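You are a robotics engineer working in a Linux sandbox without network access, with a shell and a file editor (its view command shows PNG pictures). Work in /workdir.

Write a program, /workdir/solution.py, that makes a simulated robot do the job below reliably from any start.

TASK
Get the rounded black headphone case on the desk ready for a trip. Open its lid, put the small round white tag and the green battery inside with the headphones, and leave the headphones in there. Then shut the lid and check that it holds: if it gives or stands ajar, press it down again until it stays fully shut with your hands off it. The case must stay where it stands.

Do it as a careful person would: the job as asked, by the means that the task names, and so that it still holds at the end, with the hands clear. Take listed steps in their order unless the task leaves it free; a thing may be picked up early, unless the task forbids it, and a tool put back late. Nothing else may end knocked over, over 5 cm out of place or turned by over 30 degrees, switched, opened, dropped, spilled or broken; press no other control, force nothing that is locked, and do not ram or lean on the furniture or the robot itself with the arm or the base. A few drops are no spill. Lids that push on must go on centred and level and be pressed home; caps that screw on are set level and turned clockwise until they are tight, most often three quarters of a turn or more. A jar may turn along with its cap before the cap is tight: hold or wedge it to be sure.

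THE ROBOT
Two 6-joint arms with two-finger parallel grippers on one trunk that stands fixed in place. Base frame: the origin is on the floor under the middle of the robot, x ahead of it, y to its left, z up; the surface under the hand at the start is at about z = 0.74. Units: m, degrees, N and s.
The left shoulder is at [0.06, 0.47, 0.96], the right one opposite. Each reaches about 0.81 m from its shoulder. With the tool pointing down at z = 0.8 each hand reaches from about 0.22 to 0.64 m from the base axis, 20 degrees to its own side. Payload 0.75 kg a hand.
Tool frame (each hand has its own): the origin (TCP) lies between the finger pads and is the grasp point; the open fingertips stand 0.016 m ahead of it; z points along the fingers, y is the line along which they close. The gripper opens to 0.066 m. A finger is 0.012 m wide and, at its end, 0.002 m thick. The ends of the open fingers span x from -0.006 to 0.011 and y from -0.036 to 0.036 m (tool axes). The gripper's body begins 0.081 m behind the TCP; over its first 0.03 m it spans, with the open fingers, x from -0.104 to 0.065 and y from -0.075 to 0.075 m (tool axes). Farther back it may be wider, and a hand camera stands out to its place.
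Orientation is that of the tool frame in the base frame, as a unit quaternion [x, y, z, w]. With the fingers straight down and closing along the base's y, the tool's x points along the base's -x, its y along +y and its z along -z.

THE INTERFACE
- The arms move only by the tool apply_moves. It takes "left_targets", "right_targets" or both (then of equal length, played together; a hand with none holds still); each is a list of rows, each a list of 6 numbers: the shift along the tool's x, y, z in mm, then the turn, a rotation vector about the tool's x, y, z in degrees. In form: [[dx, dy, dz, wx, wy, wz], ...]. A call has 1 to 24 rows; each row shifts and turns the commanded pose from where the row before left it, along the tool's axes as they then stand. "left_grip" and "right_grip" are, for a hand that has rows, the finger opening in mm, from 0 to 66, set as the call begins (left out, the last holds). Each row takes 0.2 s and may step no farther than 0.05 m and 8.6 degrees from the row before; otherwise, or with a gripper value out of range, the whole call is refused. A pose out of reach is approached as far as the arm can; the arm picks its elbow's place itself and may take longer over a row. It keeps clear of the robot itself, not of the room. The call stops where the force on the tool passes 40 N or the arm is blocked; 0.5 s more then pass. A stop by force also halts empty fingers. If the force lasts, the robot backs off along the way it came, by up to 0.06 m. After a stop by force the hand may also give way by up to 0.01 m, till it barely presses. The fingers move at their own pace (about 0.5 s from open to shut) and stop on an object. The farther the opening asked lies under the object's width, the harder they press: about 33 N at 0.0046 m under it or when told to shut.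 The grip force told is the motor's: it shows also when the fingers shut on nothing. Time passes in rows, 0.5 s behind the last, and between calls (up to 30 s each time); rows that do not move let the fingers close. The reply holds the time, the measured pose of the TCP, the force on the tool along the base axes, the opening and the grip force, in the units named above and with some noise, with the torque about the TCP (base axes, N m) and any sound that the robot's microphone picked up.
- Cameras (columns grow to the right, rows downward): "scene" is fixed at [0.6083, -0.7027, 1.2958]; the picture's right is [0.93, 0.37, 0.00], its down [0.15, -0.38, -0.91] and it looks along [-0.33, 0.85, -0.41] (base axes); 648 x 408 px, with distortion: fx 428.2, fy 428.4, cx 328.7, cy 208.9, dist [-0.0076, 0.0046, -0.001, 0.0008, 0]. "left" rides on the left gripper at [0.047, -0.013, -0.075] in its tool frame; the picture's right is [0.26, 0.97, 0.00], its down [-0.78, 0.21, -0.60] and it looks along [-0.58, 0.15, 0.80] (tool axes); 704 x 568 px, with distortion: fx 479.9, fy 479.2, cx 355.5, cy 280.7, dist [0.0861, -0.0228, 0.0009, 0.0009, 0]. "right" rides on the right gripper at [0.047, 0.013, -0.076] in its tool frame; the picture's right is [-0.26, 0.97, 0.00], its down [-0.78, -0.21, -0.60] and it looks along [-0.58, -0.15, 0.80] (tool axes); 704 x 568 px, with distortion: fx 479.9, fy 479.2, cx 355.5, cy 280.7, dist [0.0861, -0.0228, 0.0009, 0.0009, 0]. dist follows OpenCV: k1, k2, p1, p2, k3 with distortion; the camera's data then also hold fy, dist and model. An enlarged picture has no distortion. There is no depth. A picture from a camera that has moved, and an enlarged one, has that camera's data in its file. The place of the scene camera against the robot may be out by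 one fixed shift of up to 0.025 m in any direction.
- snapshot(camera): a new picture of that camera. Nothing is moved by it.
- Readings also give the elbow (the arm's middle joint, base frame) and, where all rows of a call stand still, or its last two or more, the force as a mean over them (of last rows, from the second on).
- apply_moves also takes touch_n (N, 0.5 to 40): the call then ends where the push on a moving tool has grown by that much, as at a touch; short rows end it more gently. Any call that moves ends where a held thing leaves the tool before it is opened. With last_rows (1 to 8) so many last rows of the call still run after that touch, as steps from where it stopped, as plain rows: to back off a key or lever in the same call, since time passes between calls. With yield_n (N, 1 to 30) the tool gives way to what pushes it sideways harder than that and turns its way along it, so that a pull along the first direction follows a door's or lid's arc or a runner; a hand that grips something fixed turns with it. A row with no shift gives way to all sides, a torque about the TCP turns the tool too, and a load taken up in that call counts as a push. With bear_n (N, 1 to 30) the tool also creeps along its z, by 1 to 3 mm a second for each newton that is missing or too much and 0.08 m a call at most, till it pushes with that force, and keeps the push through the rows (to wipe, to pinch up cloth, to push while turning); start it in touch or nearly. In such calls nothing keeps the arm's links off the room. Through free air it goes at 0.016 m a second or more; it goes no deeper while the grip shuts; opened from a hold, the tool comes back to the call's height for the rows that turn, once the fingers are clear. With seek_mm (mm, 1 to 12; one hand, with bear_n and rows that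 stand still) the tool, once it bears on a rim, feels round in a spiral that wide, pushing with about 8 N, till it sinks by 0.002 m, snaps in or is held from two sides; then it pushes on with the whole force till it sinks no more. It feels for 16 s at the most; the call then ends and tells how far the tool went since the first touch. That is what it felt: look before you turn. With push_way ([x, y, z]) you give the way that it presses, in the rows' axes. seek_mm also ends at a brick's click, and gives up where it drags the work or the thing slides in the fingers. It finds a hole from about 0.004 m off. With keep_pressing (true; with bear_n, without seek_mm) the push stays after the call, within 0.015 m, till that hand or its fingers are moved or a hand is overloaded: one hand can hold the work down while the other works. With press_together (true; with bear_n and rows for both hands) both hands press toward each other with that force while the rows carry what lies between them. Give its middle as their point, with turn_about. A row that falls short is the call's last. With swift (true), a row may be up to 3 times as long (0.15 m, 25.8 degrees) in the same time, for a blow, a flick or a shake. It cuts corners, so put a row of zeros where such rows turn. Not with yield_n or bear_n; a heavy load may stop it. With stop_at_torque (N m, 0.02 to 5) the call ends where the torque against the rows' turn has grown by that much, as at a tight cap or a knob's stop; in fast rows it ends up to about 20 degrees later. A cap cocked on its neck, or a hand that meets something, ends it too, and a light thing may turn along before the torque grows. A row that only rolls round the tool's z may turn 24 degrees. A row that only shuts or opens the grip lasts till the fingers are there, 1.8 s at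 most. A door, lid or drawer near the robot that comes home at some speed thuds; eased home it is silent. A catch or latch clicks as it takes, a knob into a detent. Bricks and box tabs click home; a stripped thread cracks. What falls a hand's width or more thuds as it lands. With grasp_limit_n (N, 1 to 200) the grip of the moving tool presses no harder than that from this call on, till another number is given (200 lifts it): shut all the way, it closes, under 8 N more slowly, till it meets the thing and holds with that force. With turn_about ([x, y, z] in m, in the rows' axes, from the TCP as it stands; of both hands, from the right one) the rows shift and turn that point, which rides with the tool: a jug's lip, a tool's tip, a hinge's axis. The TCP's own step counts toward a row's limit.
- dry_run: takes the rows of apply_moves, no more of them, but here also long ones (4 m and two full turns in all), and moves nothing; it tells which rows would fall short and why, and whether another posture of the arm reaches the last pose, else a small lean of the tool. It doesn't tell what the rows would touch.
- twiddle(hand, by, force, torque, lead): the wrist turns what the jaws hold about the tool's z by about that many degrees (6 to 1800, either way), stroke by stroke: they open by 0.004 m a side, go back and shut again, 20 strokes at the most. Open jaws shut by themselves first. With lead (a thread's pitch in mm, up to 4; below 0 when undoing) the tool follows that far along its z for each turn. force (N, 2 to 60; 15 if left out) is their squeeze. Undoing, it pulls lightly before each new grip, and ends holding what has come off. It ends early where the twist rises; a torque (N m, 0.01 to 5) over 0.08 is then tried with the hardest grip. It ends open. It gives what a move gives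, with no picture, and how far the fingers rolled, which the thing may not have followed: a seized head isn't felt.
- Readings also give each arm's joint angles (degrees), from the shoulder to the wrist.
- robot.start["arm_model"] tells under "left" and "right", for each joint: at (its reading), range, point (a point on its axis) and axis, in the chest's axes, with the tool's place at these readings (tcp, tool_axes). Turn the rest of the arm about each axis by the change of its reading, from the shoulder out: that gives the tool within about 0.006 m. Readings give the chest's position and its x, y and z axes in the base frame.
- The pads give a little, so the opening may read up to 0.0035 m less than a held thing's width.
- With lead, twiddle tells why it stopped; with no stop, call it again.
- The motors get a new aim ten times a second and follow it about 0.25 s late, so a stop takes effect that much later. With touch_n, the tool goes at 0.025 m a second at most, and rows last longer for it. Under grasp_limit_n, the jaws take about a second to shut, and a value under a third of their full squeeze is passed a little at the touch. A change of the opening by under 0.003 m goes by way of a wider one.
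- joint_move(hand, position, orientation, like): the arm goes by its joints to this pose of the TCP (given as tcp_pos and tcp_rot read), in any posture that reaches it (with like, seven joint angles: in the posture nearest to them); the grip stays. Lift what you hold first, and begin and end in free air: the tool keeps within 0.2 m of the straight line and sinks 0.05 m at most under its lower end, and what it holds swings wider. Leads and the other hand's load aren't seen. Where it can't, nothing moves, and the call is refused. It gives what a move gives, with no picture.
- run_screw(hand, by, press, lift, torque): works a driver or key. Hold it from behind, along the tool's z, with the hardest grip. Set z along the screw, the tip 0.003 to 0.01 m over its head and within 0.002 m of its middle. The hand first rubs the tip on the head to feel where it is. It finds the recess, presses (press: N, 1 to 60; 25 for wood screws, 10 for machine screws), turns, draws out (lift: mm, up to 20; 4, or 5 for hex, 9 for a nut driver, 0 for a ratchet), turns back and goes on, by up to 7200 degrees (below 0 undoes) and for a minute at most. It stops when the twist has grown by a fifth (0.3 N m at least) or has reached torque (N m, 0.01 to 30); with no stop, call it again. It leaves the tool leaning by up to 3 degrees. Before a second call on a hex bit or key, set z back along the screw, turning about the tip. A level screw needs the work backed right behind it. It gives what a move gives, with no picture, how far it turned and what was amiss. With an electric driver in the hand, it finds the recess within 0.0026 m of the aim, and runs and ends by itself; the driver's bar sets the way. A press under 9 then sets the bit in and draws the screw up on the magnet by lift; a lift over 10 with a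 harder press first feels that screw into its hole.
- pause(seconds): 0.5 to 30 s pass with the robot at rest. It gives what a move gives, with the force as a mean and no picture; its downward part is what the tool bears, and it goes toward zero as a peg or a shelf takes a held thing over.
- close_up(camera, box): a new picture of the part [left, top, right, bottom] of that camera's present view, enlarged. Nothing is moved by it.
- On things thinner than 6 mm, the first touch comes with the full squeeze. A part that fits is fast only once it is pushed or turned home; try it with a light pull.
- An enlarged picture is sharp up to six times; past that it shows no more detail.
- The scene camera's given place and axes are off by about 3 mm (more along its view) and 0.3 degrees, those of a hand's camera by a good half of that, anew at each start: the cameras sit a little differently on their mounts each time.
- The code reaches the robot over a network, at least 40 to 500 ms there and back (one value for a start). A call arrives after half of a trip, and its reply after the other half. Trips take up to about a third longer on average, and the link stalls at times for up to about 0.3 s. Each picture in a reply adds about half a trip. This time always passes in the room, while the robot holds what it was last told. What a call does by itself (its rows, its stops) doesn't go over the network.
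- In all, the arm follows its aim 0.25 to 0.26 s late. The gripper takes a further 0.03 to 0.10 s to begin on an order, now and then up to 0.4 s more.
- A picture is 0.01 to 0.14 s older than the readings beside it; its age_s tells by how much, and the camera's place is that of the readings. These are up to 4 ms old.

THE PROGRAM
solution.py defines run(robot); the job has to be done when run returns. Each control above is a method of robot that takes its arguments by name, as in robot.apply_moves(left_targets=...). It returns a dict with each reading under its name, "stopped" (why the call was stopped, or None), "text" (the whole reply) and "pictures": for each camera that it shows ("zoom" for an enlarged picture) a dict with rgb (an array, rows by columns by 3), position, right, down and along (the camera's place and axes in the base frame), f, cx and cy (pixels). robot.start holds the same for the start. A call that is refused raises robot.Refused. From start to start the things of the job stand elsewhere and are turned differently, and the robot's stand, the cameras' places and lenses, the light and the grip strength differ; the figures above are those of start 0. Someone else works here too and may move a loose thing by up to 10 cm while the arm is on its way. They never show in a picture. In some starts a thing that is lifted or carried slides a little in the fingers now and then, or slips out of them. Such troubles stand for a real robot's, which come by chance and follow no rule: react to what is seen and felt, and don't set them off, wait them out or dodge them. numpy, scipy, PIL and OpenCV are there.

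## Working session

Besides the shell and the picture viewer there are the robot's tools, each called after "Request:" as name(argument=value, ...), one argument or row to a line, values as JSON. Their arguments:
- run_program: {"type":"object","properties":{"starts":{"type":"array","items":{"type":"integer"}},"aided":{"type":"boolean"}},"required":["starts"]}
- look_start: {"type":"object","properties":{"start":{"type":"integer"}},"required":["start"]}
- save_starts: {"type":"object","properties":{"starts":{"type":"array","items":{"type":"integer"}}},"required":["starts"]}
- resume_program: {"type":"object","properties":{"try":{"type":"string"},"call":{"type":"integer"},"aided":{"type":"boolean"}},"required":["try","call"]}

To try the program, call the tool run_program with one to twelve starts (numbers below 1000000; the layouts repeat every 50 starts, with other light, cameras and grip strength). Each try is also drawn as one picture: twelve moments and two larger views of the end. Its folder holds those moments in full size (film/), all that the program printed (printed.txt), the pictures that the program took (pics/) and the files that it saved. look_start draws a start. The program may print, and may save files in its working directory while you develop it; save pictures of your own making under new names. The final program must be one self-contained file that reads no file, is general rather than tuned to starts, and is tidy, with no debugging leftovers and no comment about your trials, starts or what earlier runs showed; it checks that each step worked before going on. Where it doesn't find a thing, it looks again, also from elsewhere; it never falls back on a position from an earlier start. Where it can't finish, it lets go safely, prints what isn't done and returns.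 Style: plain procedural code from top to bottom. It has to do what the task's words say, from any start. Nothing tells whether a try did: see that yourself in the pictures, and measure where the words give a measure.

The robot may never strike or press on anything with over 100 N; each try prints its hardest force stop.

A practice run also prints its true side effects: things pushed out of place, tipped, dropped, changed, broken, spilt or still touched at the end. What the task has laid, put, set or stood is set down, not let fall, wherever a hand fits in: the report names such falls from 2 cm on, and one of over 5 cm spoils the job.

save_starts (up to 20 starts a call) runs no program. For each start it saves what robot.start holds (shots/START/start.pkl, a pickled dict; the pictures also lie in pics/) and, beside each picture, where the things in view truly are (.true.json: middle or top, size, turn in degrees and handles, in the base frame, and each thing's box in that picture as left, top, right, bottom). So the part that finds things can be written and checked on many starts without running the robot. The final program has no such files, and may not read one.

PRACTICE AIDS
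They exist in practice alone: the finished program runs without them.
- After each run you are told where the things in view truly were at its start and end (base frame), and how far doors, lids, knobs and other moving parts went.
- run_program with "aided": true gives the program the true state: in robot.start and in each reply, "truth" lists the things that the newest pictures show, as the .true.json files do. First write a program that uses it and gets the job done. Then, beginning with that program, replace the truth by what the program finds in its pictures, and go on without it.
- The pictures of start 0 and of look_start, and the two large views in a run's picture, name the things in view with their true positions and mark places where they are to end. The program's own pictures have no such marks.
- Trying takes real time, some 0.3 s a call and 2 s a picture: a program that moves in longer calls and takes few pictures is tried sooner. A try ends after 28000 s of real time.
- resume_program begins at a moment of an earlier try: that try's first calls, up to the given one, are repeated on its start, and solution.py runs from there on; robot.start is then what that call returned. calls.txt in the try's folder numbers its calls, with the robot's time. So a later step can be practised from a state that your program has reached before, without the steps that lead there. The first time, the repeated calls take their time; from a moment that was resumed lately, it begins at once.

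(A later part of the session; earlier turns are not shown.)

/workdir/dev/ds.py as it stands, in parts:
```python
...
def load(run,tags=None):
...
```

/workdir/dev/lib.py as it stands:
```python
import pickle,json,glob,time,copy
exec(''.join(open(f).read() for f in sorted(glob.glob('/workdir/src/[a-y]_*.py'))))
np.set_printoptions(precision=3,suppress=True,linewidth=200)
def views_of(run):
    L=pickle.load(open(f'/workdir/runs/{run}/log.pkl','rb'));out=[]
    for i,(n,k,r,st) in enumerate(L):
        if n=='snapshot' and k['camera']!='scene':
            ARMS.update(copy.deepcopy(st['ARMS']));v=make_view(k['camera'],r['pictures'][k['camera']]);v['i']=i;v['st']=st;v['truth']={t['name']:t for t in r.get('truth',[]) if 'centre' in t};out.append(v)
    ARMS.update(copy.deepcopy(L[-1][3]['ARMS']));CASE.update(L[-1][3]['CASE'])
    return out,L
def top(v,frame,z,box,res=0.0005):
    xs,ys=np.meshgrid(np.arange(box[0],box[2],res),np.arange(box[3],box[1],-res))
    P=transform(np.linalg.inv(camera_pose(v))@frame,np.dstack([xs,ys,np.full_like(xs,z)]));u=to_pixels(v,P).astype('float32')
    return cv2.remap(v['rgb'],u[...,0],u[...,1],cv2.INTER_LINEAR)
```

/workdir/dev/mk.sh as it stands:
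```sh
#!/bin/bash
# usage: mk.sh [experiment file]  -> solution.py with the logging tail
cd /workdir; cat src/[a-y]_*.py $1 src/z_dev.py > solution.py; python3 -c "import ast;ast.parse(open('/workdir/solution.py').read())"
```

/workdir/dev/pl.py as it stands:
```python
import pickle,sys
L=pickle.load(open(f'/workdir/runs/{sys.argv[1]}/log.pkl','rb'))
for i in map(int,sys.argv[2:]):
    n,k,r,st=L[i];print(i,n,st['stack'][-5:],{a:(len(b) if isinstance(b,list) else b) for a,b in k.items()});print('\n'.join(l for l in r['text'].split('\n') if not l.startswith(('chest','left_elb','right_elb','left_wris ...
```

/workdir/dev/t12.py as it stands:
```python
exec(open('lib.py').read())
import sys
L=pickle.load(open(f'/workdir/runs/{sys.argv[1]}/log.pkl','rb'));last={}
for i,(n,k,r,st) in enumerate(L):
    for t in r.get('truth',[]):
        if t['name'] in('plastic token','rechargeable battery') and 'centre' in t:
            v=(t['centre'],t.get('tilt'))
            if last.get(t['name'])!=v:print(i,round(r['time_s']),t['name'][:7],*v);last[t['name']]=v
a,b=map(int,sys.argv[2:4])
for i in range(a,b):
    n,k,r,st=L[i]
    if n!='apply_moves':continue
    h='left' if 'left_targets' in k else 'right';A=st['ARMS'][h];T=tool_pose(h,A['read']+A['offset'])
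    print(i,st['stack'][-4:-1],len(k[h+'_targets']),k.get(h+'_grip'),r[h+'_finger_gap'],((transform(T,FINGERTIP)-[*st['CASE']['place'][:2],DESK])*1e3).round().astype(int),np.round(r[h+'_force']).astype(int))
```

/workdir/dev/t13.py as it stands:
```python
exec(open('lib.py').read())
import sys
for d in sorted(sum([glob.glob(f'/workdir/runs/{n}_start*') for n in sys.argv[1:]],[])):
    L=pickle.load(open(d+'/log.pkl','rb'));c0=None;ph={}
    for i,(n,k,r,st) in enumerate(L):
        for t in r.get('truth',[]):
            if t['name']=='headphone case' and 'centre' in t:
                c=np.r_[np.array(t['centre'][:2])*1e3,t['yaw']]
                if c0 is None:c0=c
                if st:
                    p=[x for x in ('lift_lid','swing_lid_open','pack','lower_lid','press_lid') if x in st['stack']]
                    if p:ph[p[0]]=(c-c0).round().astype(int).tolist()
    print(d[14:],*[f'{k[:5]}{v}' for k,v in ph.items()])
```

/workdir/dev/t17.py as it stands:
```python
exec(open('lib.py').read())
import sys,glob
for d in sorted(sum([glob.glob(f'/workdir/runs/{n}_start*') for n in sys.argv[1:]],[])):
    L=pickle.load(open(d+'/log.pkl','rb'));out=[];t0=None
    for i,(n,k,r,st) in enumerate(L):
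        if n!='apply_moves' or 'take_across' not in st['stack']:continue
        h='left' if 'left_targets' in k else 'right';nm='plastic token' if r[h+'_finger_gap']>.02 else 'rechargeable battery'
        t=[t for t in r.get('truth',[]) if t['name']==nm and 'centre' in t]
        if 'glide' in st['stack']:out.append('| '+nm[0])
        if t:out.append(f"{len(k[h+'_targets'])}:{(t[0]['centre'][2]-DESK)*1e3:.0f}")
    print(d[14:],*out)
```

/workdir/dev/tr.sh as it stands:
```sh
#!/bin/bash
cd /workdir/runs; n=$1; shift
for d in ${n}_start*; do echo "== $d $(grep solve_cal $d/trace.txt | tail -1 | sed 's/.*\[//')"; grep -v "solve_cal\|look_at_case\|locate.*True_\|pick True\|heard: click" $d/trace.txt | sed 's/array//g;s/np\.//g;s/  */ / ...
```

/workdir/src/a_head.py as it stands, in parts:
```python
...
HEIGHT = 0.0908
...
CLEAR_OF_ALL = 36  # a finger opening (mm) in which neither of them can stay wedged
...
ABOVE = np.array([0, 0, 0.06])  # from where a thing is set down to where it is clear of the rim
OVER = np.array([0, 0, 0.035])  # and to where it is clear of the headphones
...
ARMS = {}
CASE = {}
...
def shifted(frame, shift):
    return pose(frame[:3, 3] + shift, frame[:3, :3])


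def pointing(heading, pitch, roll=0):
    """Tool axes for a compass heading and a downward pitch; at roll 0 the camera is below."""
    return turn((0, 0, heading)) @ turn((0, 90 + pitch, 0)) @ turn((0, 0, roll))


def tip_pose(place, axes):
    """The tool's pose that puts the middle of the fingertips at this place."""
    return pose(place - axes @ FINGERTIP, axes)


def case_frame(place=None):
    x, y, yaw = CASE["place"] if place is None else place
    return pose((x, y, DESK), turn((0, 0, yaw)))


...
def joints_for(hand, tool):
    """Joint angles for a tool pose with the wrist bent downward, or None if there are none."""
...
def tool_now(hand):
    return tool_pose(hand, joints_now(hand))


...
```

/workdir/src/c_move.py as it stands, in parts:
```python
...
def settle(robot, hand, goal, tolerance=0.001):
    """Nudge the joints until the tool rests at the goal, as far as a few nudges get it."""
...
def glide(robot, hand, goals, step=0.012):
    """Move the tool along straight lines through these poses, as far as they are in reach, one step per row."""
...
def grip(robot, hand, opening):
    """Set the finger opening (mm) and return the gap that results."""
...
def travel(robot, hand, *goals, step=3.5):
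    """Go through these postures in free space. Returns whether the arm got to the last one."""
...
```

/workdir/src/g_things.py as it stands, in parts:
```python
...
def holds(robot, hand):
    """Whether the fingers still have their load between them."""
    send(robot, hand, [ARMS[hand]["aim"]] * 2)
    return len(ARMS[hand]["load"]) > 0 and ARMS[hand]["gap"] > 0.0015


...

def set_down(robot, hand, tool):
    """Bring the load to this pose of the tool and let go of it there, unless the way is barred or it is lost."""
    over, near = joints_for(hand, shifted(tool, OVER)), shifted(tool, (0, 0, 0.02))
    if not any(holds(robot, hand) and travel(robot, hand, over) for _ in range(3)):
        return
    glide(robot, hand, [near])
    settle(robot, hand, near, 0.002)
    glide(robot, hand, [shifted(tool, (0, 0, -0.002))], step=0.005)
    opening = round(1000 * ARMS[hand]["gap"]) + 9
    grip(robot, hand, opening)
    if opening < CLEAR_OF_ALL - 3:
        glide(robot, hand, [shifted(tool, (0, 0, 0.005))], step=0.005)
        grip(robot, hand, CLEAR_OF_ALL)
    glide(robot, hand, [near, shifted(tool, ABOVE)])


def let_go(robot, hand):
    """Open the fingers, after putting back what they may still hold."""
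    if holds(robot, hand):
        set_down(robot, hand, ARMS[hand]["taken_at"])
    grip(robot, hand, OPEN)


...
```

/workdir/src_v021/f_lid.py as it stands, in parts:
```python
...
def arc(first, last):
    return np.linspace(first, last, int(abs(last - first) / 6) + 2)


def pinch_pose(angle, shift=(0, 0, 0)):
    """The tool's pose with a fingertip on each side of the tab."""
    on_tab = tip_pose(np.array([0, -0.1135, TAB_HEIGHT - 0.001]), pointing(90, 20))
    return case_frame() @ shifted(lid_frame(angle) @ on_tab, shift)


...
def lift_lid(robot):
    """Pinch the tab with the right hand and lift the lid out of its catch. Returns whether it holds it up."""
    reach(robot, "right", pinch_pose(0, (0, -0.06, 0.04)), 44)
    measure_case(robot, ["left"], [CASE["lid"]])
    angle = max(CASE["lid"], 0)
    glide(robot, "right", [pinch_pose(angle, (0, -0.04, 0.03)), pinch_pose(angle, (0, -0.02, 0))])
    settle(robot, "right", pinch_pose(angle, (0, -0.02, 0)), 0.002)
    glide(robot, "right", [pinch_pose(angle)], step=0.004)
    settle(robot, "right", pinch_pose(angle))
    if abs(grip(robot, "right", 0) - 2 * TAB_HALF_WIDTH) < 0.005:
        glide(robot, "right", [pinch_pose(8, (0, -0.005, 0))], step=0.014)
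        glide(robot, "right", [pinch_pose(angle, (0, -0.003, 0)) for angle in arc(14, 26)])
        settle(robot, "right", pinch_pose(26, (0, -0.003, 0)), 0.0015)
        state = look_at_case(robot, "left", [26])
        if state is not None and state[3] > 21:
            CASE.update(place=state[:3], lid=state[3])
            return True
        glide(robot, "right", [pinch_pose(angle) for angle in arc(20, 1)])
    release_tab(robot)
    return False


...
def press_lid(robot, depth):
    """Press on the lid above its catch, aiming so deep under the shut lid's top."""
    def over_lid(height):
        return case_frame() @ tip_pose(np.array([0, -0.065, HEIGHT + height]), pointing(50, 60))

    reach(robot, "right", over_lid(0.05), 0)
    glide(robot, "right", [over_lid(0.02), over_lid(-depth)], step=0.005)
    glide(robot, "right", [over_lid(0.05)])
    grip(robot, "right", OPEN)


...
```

```bash
cd /workdir; dev/tr.sh 023 | sed 's/f \[[^]]*\];//g'; cd dev; python3 t17.py 023; python3 t13.py 023; grep -h "look_at_case" ../runs/023_start2[24]/trace.txt | tr '\n' ';' | sed 's/look_at_case//g;s/  */ /g'
```

```text
== 023_start12 560.2 -28.4   0.4]
#32 P tag [-240 61] right 24>33 to [ 1 29];#32 P bat [-161 -87] right 12>32 to [ 3 28];#72 P tag [-249 64] right 0>30 to [ 1 26];g256 z-0.9;g354 z4.5;#106 carry [-8, 20], True_;#106 P bat [-170 -82] right 12>31 to [ 2 29];g127 z2.7;g219 z12.7;g357 z9.8;#139 carry [ 2, 29], True_;
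== 023_start20 510.5 -85.4  -0.1]
#33 P tag [-156 5] right 12>12 to [ 0 27];#33 P bat [-199 -43] right 12>12 to [ 3 27];#65 P tag [-156 6] right 12>12 to [ 0 27];g257 z1.4;g344 z5.7;#100 carry [-3, 24], True_;#100 P bat [-199 -42] right 12>12 to [ 2 27];g126 z1.4;g207 z11.3;g358 z12.3;#136 carry [-4, 22], True_;
== 023_start21 511.2 -29.9   0.4]
#32 P tag None;#32 P tag [-132 187] left 12>12 to [-186 72];g254 z-1.4;g343 z-2.2;#56 locate tag [-184, 69], False;#56 carry [-184, 69], False;#56 P tag [-184 69] right 24>33 to [11 41];#56 P bat [-234 -12] right 24>24 to [ 4 29];#97 P tag [-184 71] right 24>33 to [11 41];g252 z2.1;g336 z6.3;#131 carry [ 5, 32], True_;#131 P bat [-233 -10] right 24>24 to [ 5 29];g129 z2.1;g215 z11.3;g358 z11.4;#163 carry [-8, 21], True_;
== 023_start22 512.5 -25.4   0.8]
#32 P tag [-181 -20] right 12>30 to [10 40];#32 P bat [-159 -181] right 24>24 to [ 4 29];#80 P tag [-182 -22] right 12>30 to [11 39];g254 z-0.8;g354 z4.0;#109 carry [ 6, 36], True_;#109 P bat [-160 -183] right 24>24 to [ 5 29];f None;#117 pick False 0.0318;#122 locate bat [-160, -178], False_;#122 carry [-160, -178], False_;#122 P bat [-160 -178] right 12>22 to [ 3 28];g126 z0.6;g218 z12.6;g358 z9.6;#158 carry [ 5, 12], True_;
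== 023_start23 510.2 -38.2  -0.8]
#32 P tag [-168 17] right 12>22 to [12 39];#32 P bat [-145 -83] right 24>24 to [ 5 28];#68 P tag [-170 20] right 12>22 to [ 3 26];g257 z0.5;g346 z3.4;#97 carry [-5, 23], True_;#97 P bat [-145 -81] right 12>22 to [ 4 28];g13 z0.2;g218 z11.2;g359 z13.7;#128 carry [-2, 21], True_;
== 023_start24 505.  -34.7  -0.2]
#32 P tag [-143 95] right 24>24 to [ 0 29];#32 P bat [-189 13] right 12>20 to [ 1 29]; [call 47 open_lid lift_lid glide stopped in row 3 right hand: the held thing left the tool;#105 P tag [-138 96] right 24>24 to [ 1 29];g254 z2.4;g354 z6.1;#138 carry [-2, 25], True_;#138 P bat [-185 15] right 12>22 to [ 4 27];g127 z1.9;g216 z9.6;g358 z14.1;#169 carry [-10, 17], True_;
== 023_start26 508.  -34.1  -0.3]
#32 P tag [-181 214] left 12>26 to [17 26];#32 P bat [-141 -190] right 12>21 to [ 1 29];#70 P tag None;#70 P tag [-187 215] left 24>24 to [-186 31];g25 z1.9;g346 z1.3;#97 locate tag [-184, 34], False_;#97 carry [-184, 34], False_;#97 P tag [-184 34] right 12>22 to [ 3 26];f None;#105 pick False 0.0457;#121 locate tag [-205, -51], False_;#121 carry [-205, -51], False_;#121 P tag [-205 -51] right 12>22 to [ 3 26];g254 z1.5;g353 z5.4;#153 carry [-3, 22], True_;#153 P bat [-147 -189] right 12>22 to [ 4 28]; [call 166 g pick g stopped in row 1 right hand: the force on the tool passed its limit at 40 N the readings are from after the stop;g129 z1.5;g221 z10.0;g359 z13.7;#183 carry [-2, 24], True_;
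023_start12 | p 8:58 13:61 6:49 | r 7:68 9:90 7:60
023_start20 | p 8:60 6:66 6:42 | r 8:70 19:78 6:53
023_start21 | p 8:64 11:41 | p 7:57 7:56 6:42 | r 8:68 24:79 6:52
023_start22 | p 8:59 6:69 6:46 | r 8:68 24:75 1:79 6:52
023_start23 | p 8:61 6:62 6:45 | r 8:70 5:83 6:56
023_start24 | p 7:51 13:53 7:38 | r 8:68 10:74 5:59
023_start26 | p 8:62 24:131 7:38 | p 8:60 7:66 6:40 | r 8:69 13:78 6:53
023_start12 lift_[2, -3, 1] swing[8, -2, -1] pack[7, -3, -1] lower[7, -3, -1] press[9, -2, -1]
023_start20 lift_[0, -1, 0] swing[0, 0, -1] pack[0, 0, -1] lower[0, -1, -1] press[2, 0, 0]
023_start21 lift_[-1, -3, 0] swing[0, -2, 0] pack[-1, -2, -1] lower[-1, -4, -2] press[5, 2, 0]
023_start22 lift_[-1, -1, 1] swing[1, 1, -1] pack[0, 1, -1] lower[0, 1, -1] press[5, 3, 0]
023_start23 lift_[0, -2, 0] swing[2, -2, -1] pack[2, -3, -1] lower[1, -4, -2] press[3, -3, -1]
023_start24 lift_[-4, -3, 0] swing[-3, -2, -1] pack[-1, -1, -1] lower[-1, -2, -1] press[8, 5, 1]
023_start26 lift_[2, -2, 0] swing[5, -1, -2] pack[6, -3, -2] lower[6, -3, -2] press[7, -2, -1]
#37 l [513.4 -25.2 0.9 0. ];#55 l [511.2 -28.4 1.3 26. ];#70 l [514.8 -23.7 -0.5 93.3];#80 l [514.2 -23.3 -0.6 115.3];#162 l [513.4 -24.3 -0.4 115.4];#179 l [514.1 -24.9 -0.7 0.1];#191 l [515.3 -25.5 0.3 2.9];#198 r [516. -22.7 0.5 0.3];#211 l [517.6 -17.4 1. 1.1];#218 r [519.4 -20.3 1.9 0.3];#37 l [504.1 -35.7 -0.2 -0.2];#57 l None;#64 l [501.6 -38.2 -0.6 -0.2];#68 l [501.2 -39.2 -0.6 -0.1];#87 l [500.4 -38.8 -0.5 25.3];#105 l [500.5 -36.2 -1.4 115.3];#173 l [502.8 -35.1 -1.2 115.2];#189 l [501.9 -37.6 -1.5 -0.2];#202 l [503.1 -35.5 -0.5 1.6];#209 r [507.8 -34.6 -0.2 0.1];#225 l [506. -32.8 0.3 2. ];#232 r [509.6 -31.1 0.5 0.1];#246 l [511.2 -26.4 2. 1. ];#253 r [515. -27.8 2.1 0.1];
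```

```bash
cd /workdir/dev; cat > t18.py <<'E'
exec(open('lib.py').read())
import sys,glob,re
for d in sorted(sum([glob.glob(f'/workdir/runs/{n}_start*') for n in sys.argv[1:]],[])):
    L=pickle.load(open(d+'/log.pkl','rb'));out=[]
    est={int(m[1]):m[2] for m in re.finditer(r'#(\d+) look_at_case . \[.*?([-\d.]+) *\]',open(d+'/trace.txt').read())}
    for i,(n,k,r,st) in enumerate(L):
        if not st or 'lid_gives' not in st['stack']:continue
        T={t['name']:t for t in r.get('truth',[]) if 'centre' in t}
        l=T.get('headphone case lid',{});c=T.get('headphone case',{})
        if 'heard' in r['text']:out.append('click')
        if n=='snapshot':out.append(f"[est {est.get(i)} true {l.get('now')} tilt {c.get('tilt')} z {l.get('centre',[0,0,0])[2]}]")
    print(d[14:],*out)
E
python3 t18.py 021 022 023; python3 - <<'E'
import pickle
L=pickle.load(open('/workdir/runs/023_start24/log.pkl','rb'));last=None
for i,(n,k,r,st) in enumerate(L):
    T={t['name']:t for t in r.get('truth',[]) if 'centre' in t};c=T.get('headphone case lid')
    if c and i>100:
        v=(c['centre'],c['now'])
        if v!=last:print(i,st['stack'][-5:-2],*v,'click'*('heard' in r['text']));last=v
E
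```

```text
021_start0 [est 0.9 true 0.6 tilt 3 z 0.821]
021_start17 [est 1.2 true 1.8 tilt 0 z 0.819]
021_start5 [est 0.6 true 0.6 tilt 3 z 0.821]
021_start6 [est 0.5 true 0.5 tilt 2 z 0.82]
021_start7 [est 1. true 0.8 tilt 2 z 0.82]
021_start9 [est 0.9 true 0.7 tilt 2 z 0.82]
022_start10 [est 0.6 true 0.6 tilt 3 z 0.82]
022_start11 [est 0.8 true 0.7 tilt 3 z 0.82]
022_start12 [est 0.8 true 0.7 tilt 2 z 0.82]
022_start13 [est 0.7 true 0.7 tilt 2 z 0.82]
022_start15 [est 0.9 true 0.6 tilt 3 z 0.82]
022_start16 [est 0.6 true 0.6 tilt 2 z 0.82]
022_start18 [est 1. true 0.7 tilt 3 z 0.82]
022_start5 [est 0.5 true 0.7 tilt 2 z 0.82]
023_start12 [est 0.6 true 0.7 tilt 3 z 0.821]
023_start20 [est 0.9 true 0.6 tilt 2 z 0.819]
023_start21 [est 2.5 true 2.6 tilt 0 z 0.82] [est 1.2 true 0.9 tilt 3 z 0.821]
023_start22 [est 2.9 true 3.0 tilt 0 z 0.821] [est 1.1 true 0.7 tilt 3 z 0.821]
023_start23 [est 0.8 true 0.7 tilt 2 z 0.82]
023_start24 [est 1.6 true 1.5 tilt 1 z 0.82] [est 2. true 2.1 tilt 0 z 0.82] [est 1. true 0.6 tilt 3 z 0.821]
023_start26 [est 0.9 true 0.6 tilt 2 z 0.819]
101 ['swing_lid_open', 'withdraw', 'glide'] [0.512, 0.149, 0.873] 115.0 
132 ['carry', 'set_down', 'g'] [0.513, 0.15, 0.873] 115.0 
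178 ['shut_lid', 'lower_lid', 'glide'] [0.513, 0.104, 0.896] 88.9 
179 ['shut_lid', 'lower_lid', 'glide'] [0.511, 0.027, 0.887] 48.3 
182 ['rest', 'g', 'travel'] [0.511, 0.026, 0.887] 48.2 
183 ['shut_lid', 'lower_lid', 'glide'] [0.51, -0.026, 0.832] 8.9 
184 ['lower_lid', 'withdraw', 'glide'] [0.51, -0.032, 0.816] -0.0 click
192 ['shut_lid', 'press_lid', 'glide'] [0.511, -0.031, 0.815] -0.0 
193 ['shut_lid', 'press_lid', 'glide'] [0.512, -0.031, 0.816] -0.0 
199 ['run', 'shut_lid', 'lid_gives'] [0.512, -0.03, 0.818] 0.6 
200 ['run', 'shut_lid', 'lid_gives'] [0.513, -0.029, 0.82] 1.4 
201 ['g', 'look_at_case', 'view_from'] [0.514, -0.029, 0.82] 1.5 
203 ['shut_lid', 'lid_gives', 'glide'] [0.513, -0.031, 0.816] -0.0 
212 ['shut_lid', 'press_lid', 'glide'] [0.515, -0.029, 0.815] -0.0 
213 ['shut_lid', 'press_lid', 'glide'] [0.515, -0.029, 0.816] -0.0 
219 ['run', 'shut_lid', 'lid_gives'] [0.516, -0.027, 0.819] 0.8 
220 ['run', 'shut_lid', 'lid_gives'] [0.517, -0.027, 0.821] 3.0 
221 ['run', 'shut_lid', 'lid_gives'] [0.517, -0.027, 0.822] 3.5 
222 ['run', 'shut_lid', 'lid_gives'] [0.516, -0.027, 0.82] 2.4 
223 ['view_from', 'g', 'travel'] [0.516, -0.027, 0.82] 2.2 
224 ['g', 'look_at_case', 'view_from'] [0.516, -0.027, 0.82] 2.1 
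226 ['shut_lid', 'lid_gives', 'glide'] [0.516, -0.027, 0.816] -0.0 
235 ['shut_lid', 'press_lid', 'glide'] [0.519, -0.025, 0.815] -0.0 
236 ['shut_lid', 'press_lid', 'glide'] [0.519, -0.025, 0.816] -0.0 
242 ['run', 'shut_lid', 'lid_gives'] [0.52, -0.024, 0.817] 0.5 
243 ['run', 'shut_lid', 'lid_gives'] [0.521, -0.022, 0.82] 0.6 
244 ['view_from', 'g', 'travel'] [0.522, -0.021, 0.821] 0.6 
247 ['shut_lid', 'lid_gives', 'glide'] [0.521, -0.023, 0.816] -0.0 
```

```bash
cd /workdir/dev; cat > t19.py <<'E'
import pickle,sys,glob,numpy as np
for d in sorted(sum([glob.glob(f'/workdir/runs/{n}') for n in sys.argv[1:]],[])):
    L=pickle.load(open(d+'/log.pkl','rb'));last=None;o=[]
    for i,(n,k,r,st) in enumerate(L):
        T={t['name']:t for t in r.get('truth',[]) if 'centre' in t};c=T.get('headphone case');l=T.get('headphone case lid',{})
        if c:
            v=np.r_[np.array(c['centre'][:2])*1e3,c['yaw']]
            if last is not None and st and np.abs(v-last).max()>.5 and 'open_lid' in st['stack']+['open_lid']*('lift_lid' in st['stack'] or 'swing_lid_open' in st['stack']):
                h='L' if 'left_targets' in k else 'R'
                o.append(f"{i}{h}{len(k.get('left_targets',k.get('right_targets',[])))}@{l.get('now',0):.0f}:{','.join(map(str,(v-last).round().astype(int)))}")
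            last=v
    print(d[14:],*o)
E
python3 t19.py '02[23]_*'
```

```text
022_start10 48R3@6:-2,-2,0 49R9@23:1,2,0 51R2@26:0,1,0 52R2@26:2,-3,0 53L1@26:1,0,0 61R16@21:1,0,0 62L24@84:0,1,-1
022_start11 46R3@5:-3,-3,0 47R10@22:3,4,0 48R2@25:-1,0,0 50R2@26:1,-1,0 52L1@26:0,-1,0 55L21@26:1,-1,0 58R3@20:1,0,0 61L24@84:1,2,-1
022_start12 48R3@5:-4,-3,0 49R10@22:2,3,0 51R2@25:1,0,0 52R2@25:0,-1,0 54R2@26:4,-2,-1 55L1@26:1,0,0 57L3@26:1,-1,0 58L19@26:1,0,0 59L2@27:0,-1,0 61R3@17:2,1,0 62R5@17:0,-1,0 64L24@82:1,2,-1
022_start13 45R3@6:-2,-3,0 46R9@24:1,1,0 48R2@26:0,1,0 52L17@27:0,0,1 55R3@24:0,0,-1 58L24@86:0,1,0 59L4@115:0,1,0 60L8@115:0,-1,0
022_start15 80R3@6:-3,-4,0 81R9@24:1,3,0 84R2@26:2,-2,0 85R2@26:1,-1,0 97R16@18:1,0,0 98L24@83:1,2,-2
022_start16 47R3@0:-1,0,0 48R3@6:-3,-3,0 49R9@24:2,4,0 50R2@26:-1,0,0 51R2@26:0,-1,0 52R2@26:1,0,0 53R2@26:3,-2,0 55L1@26:0,-1,0 61R3@23:0,1,-1 62R5@23:0,-1,0 63R16@23:0,0,1 64L24@84:1,1,-1
022_start18 75R3@0:1,0,1 76R3@4:-5,-4,-1 77R10@22:3,4,0 78R2@25:0,-1,0 79R2@25:0,-1,0 80R2@26:0,-2,0 83L3@26:0,-1,0 84L21@27:1,-1,0 86R3@20:1,0,0 89L24@85:1,1,-1
022_start5 114R3@-0:0,0,-1 115R3@6:-3,-3,1 116R9@24:2,1,0 127L24@87:1,1,-1
023_start12 50R3@0:-1,0,-1 51R3@5:-1,-2,1 52R10@23:2,1,0 53R2@26:-1,0,0 54R2@26:0,-1,0 55R2@26:1,-1,0 56R2@26:1,0,1 57L1@26:1,0,0 59L3@27:1,-1,0 60L19@27:2,0,0 62L5@28:0,-1,0 63R3@17:2,1,-1 66L24@81:1,2,-1
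023_start20 48R3@6:-2,-3,0 49R9@24:2,2,0 59L24@86:0,1,-1
023_start21 75R3@4:-6,-4,0 76R9@23:3,5,1 77R2@24:0,-1,-1 78R2@25:-1,0,1 79R2@26:2,-3,-1 80R2@26:1,-1,0 82L1@26:0,1,0 85L18@25:0,0,1 86L2@25:1,0,0 91L24@86:0,1,-1
023_start22 49R3@0:1,0,1 50R3@6:-4,-5,0 51R9@23:3,5,0 52R2@25:-1,0,0 53R2@26:0,-1,0 57L18@26:0,-1,0 61R3@22:0,1,0 64L24@83:2,2,-2
023_start23 47R3@6:-4,-2,0 48R9@23:2,3,0 51R2@26:2,-3,0 55L3@26:1,0,0 56L19@26:0,-1,0 62L24@88:1,1,-1
023_start24 46R3@-0:-3,-3,0 78R3@0:1,0,0 79R3@2:-7,-6,-1 80R10@22:3,7,1 82R2@26:0,-1,0 83R2@25:0,-1,0 84R2@25:1,0,0 85R2@25:1,1,0 99L24@87:1,1,-1
023_start26 49R3@6:-3,-3,0 50R9@24:3,5,0 52R2@26:0,-1,0 53R2@26:1,0,0 54R2@26:1,-2,0 55L1@26:0,-1,0 58L18@27:1,-1,0 60L5@27:0,-1,0 61R3@20:1,1,0 63R16@20:0,-1,0 64L24@83:1,3,-2
```

```bash
cd /workdir; python3 - <<'E'
p='src/f_lid.py';s=open(p).read()
s=s.replace('''        glide(robot, "right", [pinch_pose(8, (0, -0.005, 0))], step=0.014)
        glide(robot, "right", [pinch_pose(angle, (0, -0.003, 0)) for angle in arc(14, 26)])
        settle(robot, "right", pinch_pose(26, (0, -0.003, 0)), 0.0015)
''','''        rising = [pinch_pose(angle, (-0.003, -0.003, 0)) for angle in arc(14, 26)]  # drawn in, not to push the case off
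        glide(robot, "right", [pinch_pose(8, (0, -0.005, 0))], step=0.014)
        glide(robot, "right", rising)
        settle(robot, "right", rising[-1], 0.0015)
''')
s=s.replace('''    """Press on the lid above its catch, aiming so deep under the shut lid's top."""
    def over_lid(height):
        return case_frame() @ tip_pose(np.array([0, -0.065, HEIGHT + height]), pointing(50, 60))
''','''    """Press on the lid above its catch, aiming so deep under its top, on a slant that offsets the wrist's give."""
    def over_lid(height):
        return case_frame() @ tip_pose(np.array([0.2 * height, 0.15 * height - 0.065, HEIGHT + height]), pointing(50, 60))
''')
open(p,'w').write(s)
E
cat > dev/x6.py <<'E'


_skipped = []
_bn = bring_near
def bring_near(robot, name):
    if len(_skipped) < 2: _skipped.append(name); return
    return _bn(robot, name)
_pp = plan_passing
def plan_passing(name):
    return None if CASE['lid'] > 60 else _pp(name)
E
dev/mk.sh dev/x6.py
```

```text
(no output)
```

Request:
run_program(
  starts=[65,68],
  aided=true,
)

```text
start 65: the program ran to its end; ended at 528 s after 298 calls; force stops 0; side effects: none; picture: runs/024_start65/film.png
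truly, at the start (base frame, m): headphone case lid middle [0.511, 0.019, 0.816], turned to -0.0 degrees (shut 0.0, open 115.0); plastic token middle [0.418, 0.165, 0.742], turned 167.0 degrees; rechargeable battery middle [0.303, 0.037, 0.747], turned -30.0 degrees; laptop lid middle [0.44, 0.455, 0.805], turned to 24.4 degrees (shut 0.0, open 130.0); laptop enter key middle [0.475, 0.337, 0.751], slid to -0.0 (shut 0.0, open 0.001); headphone case middle [0.51, 0.02, 0.763], turned 0.0 degrees; laptop trackpad middle [0.362, 0.45, 0.751], slid to -0.0 (shut 0.0, open 0.001); curved monitor middle [0.715, 0.079, 1.043], turned to 0.0 degrees (shut -3.0, open 14.0)
truly, at the end (base frame, m): headphone case lid middle [0.509, 0.014, 0.816], turned to -0.0 degrees (shut 0.0, open 115.0); drum volume knob middle [0.331, -0.486, 0.804], turned to 180.0 degrees (shut 0.0, open 270.0); drum power switch middle [0.321, -0.519, 0.797], slid to 0.0 (shut 0.0, open 0.016); laptop lid middle [0.44, 0.455, 0.805], turned to 24.4 degrees (shut 0.0, open 130.0); left mouse button middle [0.429, -0.402, 0.768], slid to -0.0 (shut 0.0, open 0.001); computer mouse middle [0.402, -0.416, 0.76], turned -89.0 degrees; kick tune knob middle [0.379, -0.522, 0.8], turned to 135.0 degrees (shut 0.0, open 270.0); laptop trackpad middle [0.362, 0.45, 0.751], slid to -0.0 (shut 0.0, open 0.001); mouse wheel middle [0.434, -0.416, 0.763], turned to -0.0 degrees (shut 0.0, open 360.0); right mouse button middle [0.43, -0.432, 0.767], slid to -0.0 (shut 0.0, open 0.001); drum reverb knob middle [0.463, -0.488, 0.804], turned to 90.0 degrees (shut 0.0, open 270.0); kick decay knob middle [0.377, -0.548, 0.798], turned to 150.0 degrees (shut 0.0, open 270.0); drum voice button middle [0.311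, -0.563, 0.791], slid to -0.0 (shut 0.0, open 0.002); drum mute button middle [0.339, -0.565, 0.791], slid to -0.0 (shut 0.0, open 0.002); laptop enter key middle [0.475, 0.337, 0.751], slid to -0.0 (shut 0.0, open 0.001); laptop middle [0.428, 0.454, 0.746], turned 8.0 degrees
truly, parts that move: headphone case lid turns from 0 (shut) to 115 (open) degrees: -0 at the start, -0 to 115 on the way, -0 at the end; laptop lid turns from 0 (shut) to 130 (open) degrees: 24.4 at the start, 24.4 to 24.4 on the way, 24.4 at the end; laptop enter key slides from 0 (shut) to 1 (open) mm: -0 at the start, -0 to -0 on the way, -0 at the end; laptop trackpad slides from 0 (shut) to 1 (open) mm: -0 at the start, -0 to -0 on the way, -0 at the end; curved monitor turns from -3 (shut) to 14 (open) degrees: 0 at the start, 0 to 0 on the way, 0 at the end; laptop space bar slides from 0 (shut) to 1 (open) mm: -0 at the start, -0 to -0 on the way, -0 at the end; left mouse button slides from 0 (shut) to 1 (open) mm: -0 at the start, -0 to -0 on the way, -0 at the end; mouse wheel turns from 0 (shut) to 360 (open) degrees: -0 at the start, -0 to -0 on the way, -0 at the end
The tag and the battery are packed and the lid is shut.

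start 68: the program ran to its end; ended at 552 s after 309 calls; force stops 1, the hardest at 40 N; side effects: none; picture: runs/024_start68/film.png
truly, at the start (base frame, m): headphone case lid middle [0.511, 0.019, 0.816], turned to -0.0 degrees (shut 0.0, open 115.0); plastic token middle [0.441, 0.225, 0.742], turned 122.0 degrees; rechargeable battery middle [0.389, -0.127, 0.747], turned -89.0 degrees; headphone case middle [0.51, 0.02, 0.763], turned 0.0 degrees
truly, at the end (base frame, m): headphone case lid middle [0.516, 0.013, 0.816], turned to -0.0 degrees (shut 0.0, open 115.0); drum volume knob middle [0.331, -0.486, 0.804], turned to 180.0 degrees (shut 0.0, open 270.0); drum power switch middle [0.321, -0.519, 0.797], slid to 0.0 (shut 0.0, open 0.016); laptop lid middle [0.44, 0.455, 0.805], turned to 24.4 degrees (shut 0.0, open 130.0); left mouse button middle [0.429, -0.402, 0.768], slid to -0.0 (shut 0.0, open 0.001); drum accent knob middle [0.425, -0.486, 0.804], turned to 90.0 degrees (shut 0.0, open 270.0); computer mouse middle [0.402, -0.416, 0.76], turned -89.0 degrees; laptop trackpad middle [0.362, 0.45, 0.751], slid to -0.0 (shut 0.0, open 0.001); mouse wheel middle [0.434, -0.416, 0.763], turned to -0.0 degrees (shut 0.0, open 360.0); right mouse button middle [0.43, -0.432, 0.767], slid to -0.0 (shut 0.0, open 0.001); drum voice button middle [0.311, -0.563, 0.791], slid to -0.0 (shut 0.0, open 0.002); drum reverb knob middle [0.463, -0.488, 0.804], turned to 90.0 degrees (shut 0.0, open 270.0); drum mute button middle [0.339, -0.565, 0.791], slid to -0.0 (shut 0.0, open 0.002); laptop enter key middle [0.475, 0.337, 0.751], slid to -0.0 (shut 0.0, open 0.001); laptop space bar middle [0.43, 0.454, 0.751], slid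 to -0.0 (shut 0.0, open 0.001); laptop middle [0.428, 0.454, 0.746], turned 8.0 degrees
truly, parts that move: headphone case lid turns from 0 (shut) to 115 (open) degrees: -0 at the start, -0 to 115 on the way, -0 at the end; laptop lid turns from 0 (shut) to 130 (open) degrees: 24.4 at the start, 24.4 to 24.4 on the way, 24.4 at the end; laptop trackpad slides from 0 (shut) to 1 (open) mm: -0 at the start, -0 to -0 on the way, -0 at the end; laptop enter key slides from 0 (shut) to 1 (open) mm: -0 at the start, -0 to -0 on the way, -0 at the end; laptop space bar slides from 0 (shut) to 1 (open) mm: -0 at the start, -0 to -0 on the way, -0 at the end; curved monitor turns from -3 (shut) to 14 (open) degrees: 0 at the start, 0 to 0 on the way, 0 at the end; left mouse button slides from 0 (shut) to 1 (open) mm: -0 at the start, -0 to -0 on the way, -0 at the end; mouse wheel turns from 0 (shut) to 360 (open) degrees: -0 at the start, -0 to -0 on the way, -0 at the end
The tag and the battery are packed and the lid is shut.
```

```bash
cd /workdir; dev/tr.sh 024 | sed 's/f \[[^]]*\];//g'; cd dev; python3 t17.py 024; python3 t13.py 024; python3 t18.py 024
```

```text
== 024_start65 510.6  17.7  -0.2]
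#67 P tag None;#70 locate tag [-88, 146], False_;#70 P tag None;#87 P tag None;#87 P tag [-86 150] left 12>12 to [-184 -54];g259 z-0.0;g345 z-0.6;#123 locate tag [-187, -51], False_;#123 carry [-187, -51], False_;#123 P tag [-187 -51] left 12>12 to [ 2 23];#160 P tag [-187 -51] left 12>12 to [ 3 23];g257 z-1.7;g356 z4.2;#189 carry [-4, 27], True_;#189 P bat [-205 20] left 12>12 to [ 4 23];g129 z-0.1; [call 205 carry take_across glide stopped in row 8 left hand: the held thing left the tool;#214 locate bat [-195, 19], False_;#214 carry [-195, 19], False_;#214 P bat [-195 19] left 12>12 to [ 4 23];g131 z-1.2;g22 z8.2;g359 z13.2;#252 carry [ 0, 25], True_;
== 024_start68 516.2  25.    0.8]
#79 P tag None;#82 locate tag [-77, 204], False_;#82 P tag None;#99 P tag None;#99 P tag [-77 210] left 12>12 to [-183 -18];g255 z1.8;g363 z0.6;#129 locate tag [-187, -19], False_;#129 carry [-187, -19], False_;#129 P tag [-187 -19] left 12>12 to [ 3 23];#167 P tag [-188 -18] left 12>12 to [ 4 24];f None;#184 pick False 0.0452;#190 locate tag [-128, 51], False_;#190 carry [-128, 51], False_;#190 P tag [-128 51] left 12>12 to [ 4 24];g256 z1.3;g333 z6.4;#223 carry [-1, 27], True_;#223 P bat [-124 -144] right 24>34 to [ 5 31]; [call 238 g pick g stopped in row 1 right hand: the force on the tool passed its limit at 40 N the readings are from after the stop;g131 z-0.2;g218 z11.4;g355 z8.0;#261 carry [-2, 28], True_;
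024_start65 | p 8:62 6:34 | p 8:59 5:61 6:42 | r 8:7 | r 8:68 24:74 7:76 6:52
024_start68 | p 8:59 16:40 | p 8:59 3:64 7:36 | r 8:67 7:80 6:52
024_start65 lift_[-7, -6, -2] swing[-5, -6, -4] pack[-5, -5, -4] lower[-6, -8, -5] press[-5, -7, -5]
024_start68 lift_[1, -9, -4] swing[4, -9, -6] pack[3, -8, -6] lower[3, -9, -6] press[3, -9, -6]
024_start65 [est 0.8 true 0.6 tilt 2 z 0.82]
024_start68 [est 0.9 true 0.7 tilt 3 z 0.821]
```

```bash
cd /workdir/dev; python3 t12.py 024_start68 232 243 | grep -v "plastic\|recharg"; python3 t12.py 023_start26 161 170 | grep -v "plastic\|recharg"; python3 pl.py 024_start68 237 238 | grep -i "right\|stop"; python3 - <<'E'
exec(open('lib.py').read())
F=[]
for d in sorted(glob.glob('/workdir/runs/02[1-4]*')):
    L=pickle.load(open(d+'/log.pkl','rb'))
    for i,(n,k,r,st) in enumerate(L):
        if n=='apply_moves':
            h='left' if 'left_targets' in k else 'right';F.append((np.linalg.norm(r[h+'_force']),d[14:],i,st['stack'][-5:-2],np.round(r[h+'_force'])))
F.sort(key=lambda f:-f[0])
for f in F[:12]:print(round(f[0]),*f[1:])
E
```

```text
232 ['pick', 'glide', 'drive'] 5 None 0.0313 [-156 -143   57] [-8 -9  6]
233 ['g', 'pick', 'settle'] 2 None 0.0313 [-130 -140   13] [ -7 -11   4]
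234 ['g', 'follow_thing', 'take_view'] 1 None 0.0313 [-127 -139   14] [ -9 -10   4]
236 ['pick', 'glide', 'drive'] 4 None 0.0335 [-127 -139   14] [-20 -20  19]
237 ['g', 'pick', 'ease_off'] 1 None 0.0328 [-123 -139    2] [-14 -13  12]
238 ['pick', 'g', 'grip'] 3 0 0.0235 [-123 -139    2] [ 2  1 -2]
239 ['pick', 'g', 'grip'] 3 0 0.0131 [-122 -139    2] [-3 -5  0]
240 ['take_across', 'glide', 'drive'] 8 None 0.0131 [-123 -141    2] [ -1   0 -10]
241 ['g', 'travel', 'drive'] 7 None 0.0131 [-124 -143   62] [ -9 -13   4]
242 ['g', 'travel', 'drive'] 6 None 0.0131 [-127   33   75] [-20 -20   3]
237 apply_moves ['carry', 'g', 'pick', 'ease_off', 'send'] {'right_targets': 1}
right_tcp_pos: [0.393, -0.1337, 0.7592]
right_tcp_rot: [0.048, 0.977, -0.012, 0.205]
right_force: [-14.0, -12.6, 12.1]
right_finger_gap: 0.0328
right_gripper_force: 2.8
right_joint angles: [53.7, 36.7, 0.0, 101.4, -36.9, 35.2, 88.5]
right joints allow a turn about the tool's z of: [80.0, -260.0]
238 apply_moves ['g', 'pick', 'g', 'grip', 'send'] {'right_targets': 3, 'right_grip': 0}
right_tcp_pos: [0.3939, -0.1332, 0.7591]
right_tcp_rot: [0.044, 0.977, -0.009, 0.207]
right_force: [1.5, 0.9, -1.6]
right_mean force: [-13.26, -13.87, 13.05]
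right_finger_gap: 0.0235
right_gripper_force: 0.0
right_joint angles: [53.6, 36.7, 0.0, 101.4, -37.2, 34.9, 88.3]
right joints allow a turn about the tool's z of: [80.0, -260.0]
stops so far: 1, the hardest at 40 N
stopped in row 1 (right hand): the force on the tool passed its limit at 40 N (the readings are from after the stop); the commanded pose is now the measured one
38 021_start9 94 ['g', 'carry', 'set_down'] [30. 23. -7.]
38 021_start9 93 ['g', 'carry', 'set_down'] [29. 23. -7.]
37 023_start12 103 ['carry', 'let_go', 'g'] [27. 25. -6.]
36 022_start11 106 ['<genexpr>', 'g', 'travel'] [-27.  25.  -0.]
36 022_start18 115 ['<genexpr>', 'g', 'travel'] [-26.  26.  -1.]
36 024_start68 208 ['take_across', 'g', 'travel'] [-25.  25.   2.]
35 024_start68 209 ['carry', 'set_down', '<genexpr>'] [-25.  25.   1.]
35 021_start17 107 ['g', 'pick', 'glide'] [-17. -26.  17.]
35 023_start12 132 ['carry', 'set_down', 'glide'] [26. 23. -8.]
35 021_start17 93 ['view_from', 'g', 'travel'] [-18.  28. -10.]
35 022_start11 115 ['carry', 'let_go', 'g'] [ 25. -24.  -3.]
35 021_start5 160 ['g', 'locate', 'view_from'] [-24.  24.  -8.]Traceback (most recent call last):
  File "/workdir/dev/t12.py", line 8, in <module>
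    if last.get(t['name'])!=v:print(i,round(r['time_s']),t['name'][:7],*v);last[t['name']]=v
                                            ~^^^^^^^^^^
KeyError: 'time_s'
```

```bash
cd /workdir; python3 - <<'E'
p='src/g_things.py';s=open(p).read()
a=s.index('def set_down(');b=s.index('def let_go(')
s=s[:a]+'''def lower_onto(robot, hand, setting):
    """Lower the load to its setting. Returns whether the tool got down there."""
    near = shifted(setting, (0, 0, 0.02))
    if not travel(robot, hand, joints_for(hand, shifted(setting, OVER))):
        return False
    glide(robot, hand, [near])
    settle(robot, hand, near, 0.002)
    glide(robot, hand, [shifted(setting, (0, 0, -0.002))], step=0.005)
    return tool_now(hand)[2, 3] < near[2, 3] - 0.003


def set_down(robot, hand, setting):
    """Bring the load to this pose of the tool and let go of it there, unless the way is barred or it is lost."""
    if not any(holds(robot, hand) and lower_onto(robot, hand, setting) for _ in range(4)):
        return
    opening = round(1000 * ARMS[hand]["gap"]) + 9
    grip(robot, hand, opening)
    if opening < CLEAR_OF_ALL - 3:
        glide(robot, hand, [shifted(setting, (0, 0, 0.005))], step=0.005)
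        grip(robot, hand, CLEAR_OF_ALL)
    glide(robot, hand, [shifted(setting, OVER), shifted(setting, ABOVE)])


'''+s[b:]
open(p,'w').write(s)
p='src/f_lid.py';s=open(p).read()
s=s.replace("(-0.003, -0.003, 0)) for angle in arc(14, 26)]  # drawn in, not to push the case off","(-0.002, -0.002, 0)) for angle in arc(14, 26)]")
open(p,'w').write(s)
E
dev/mk.sh
```

```text
(no output)
```

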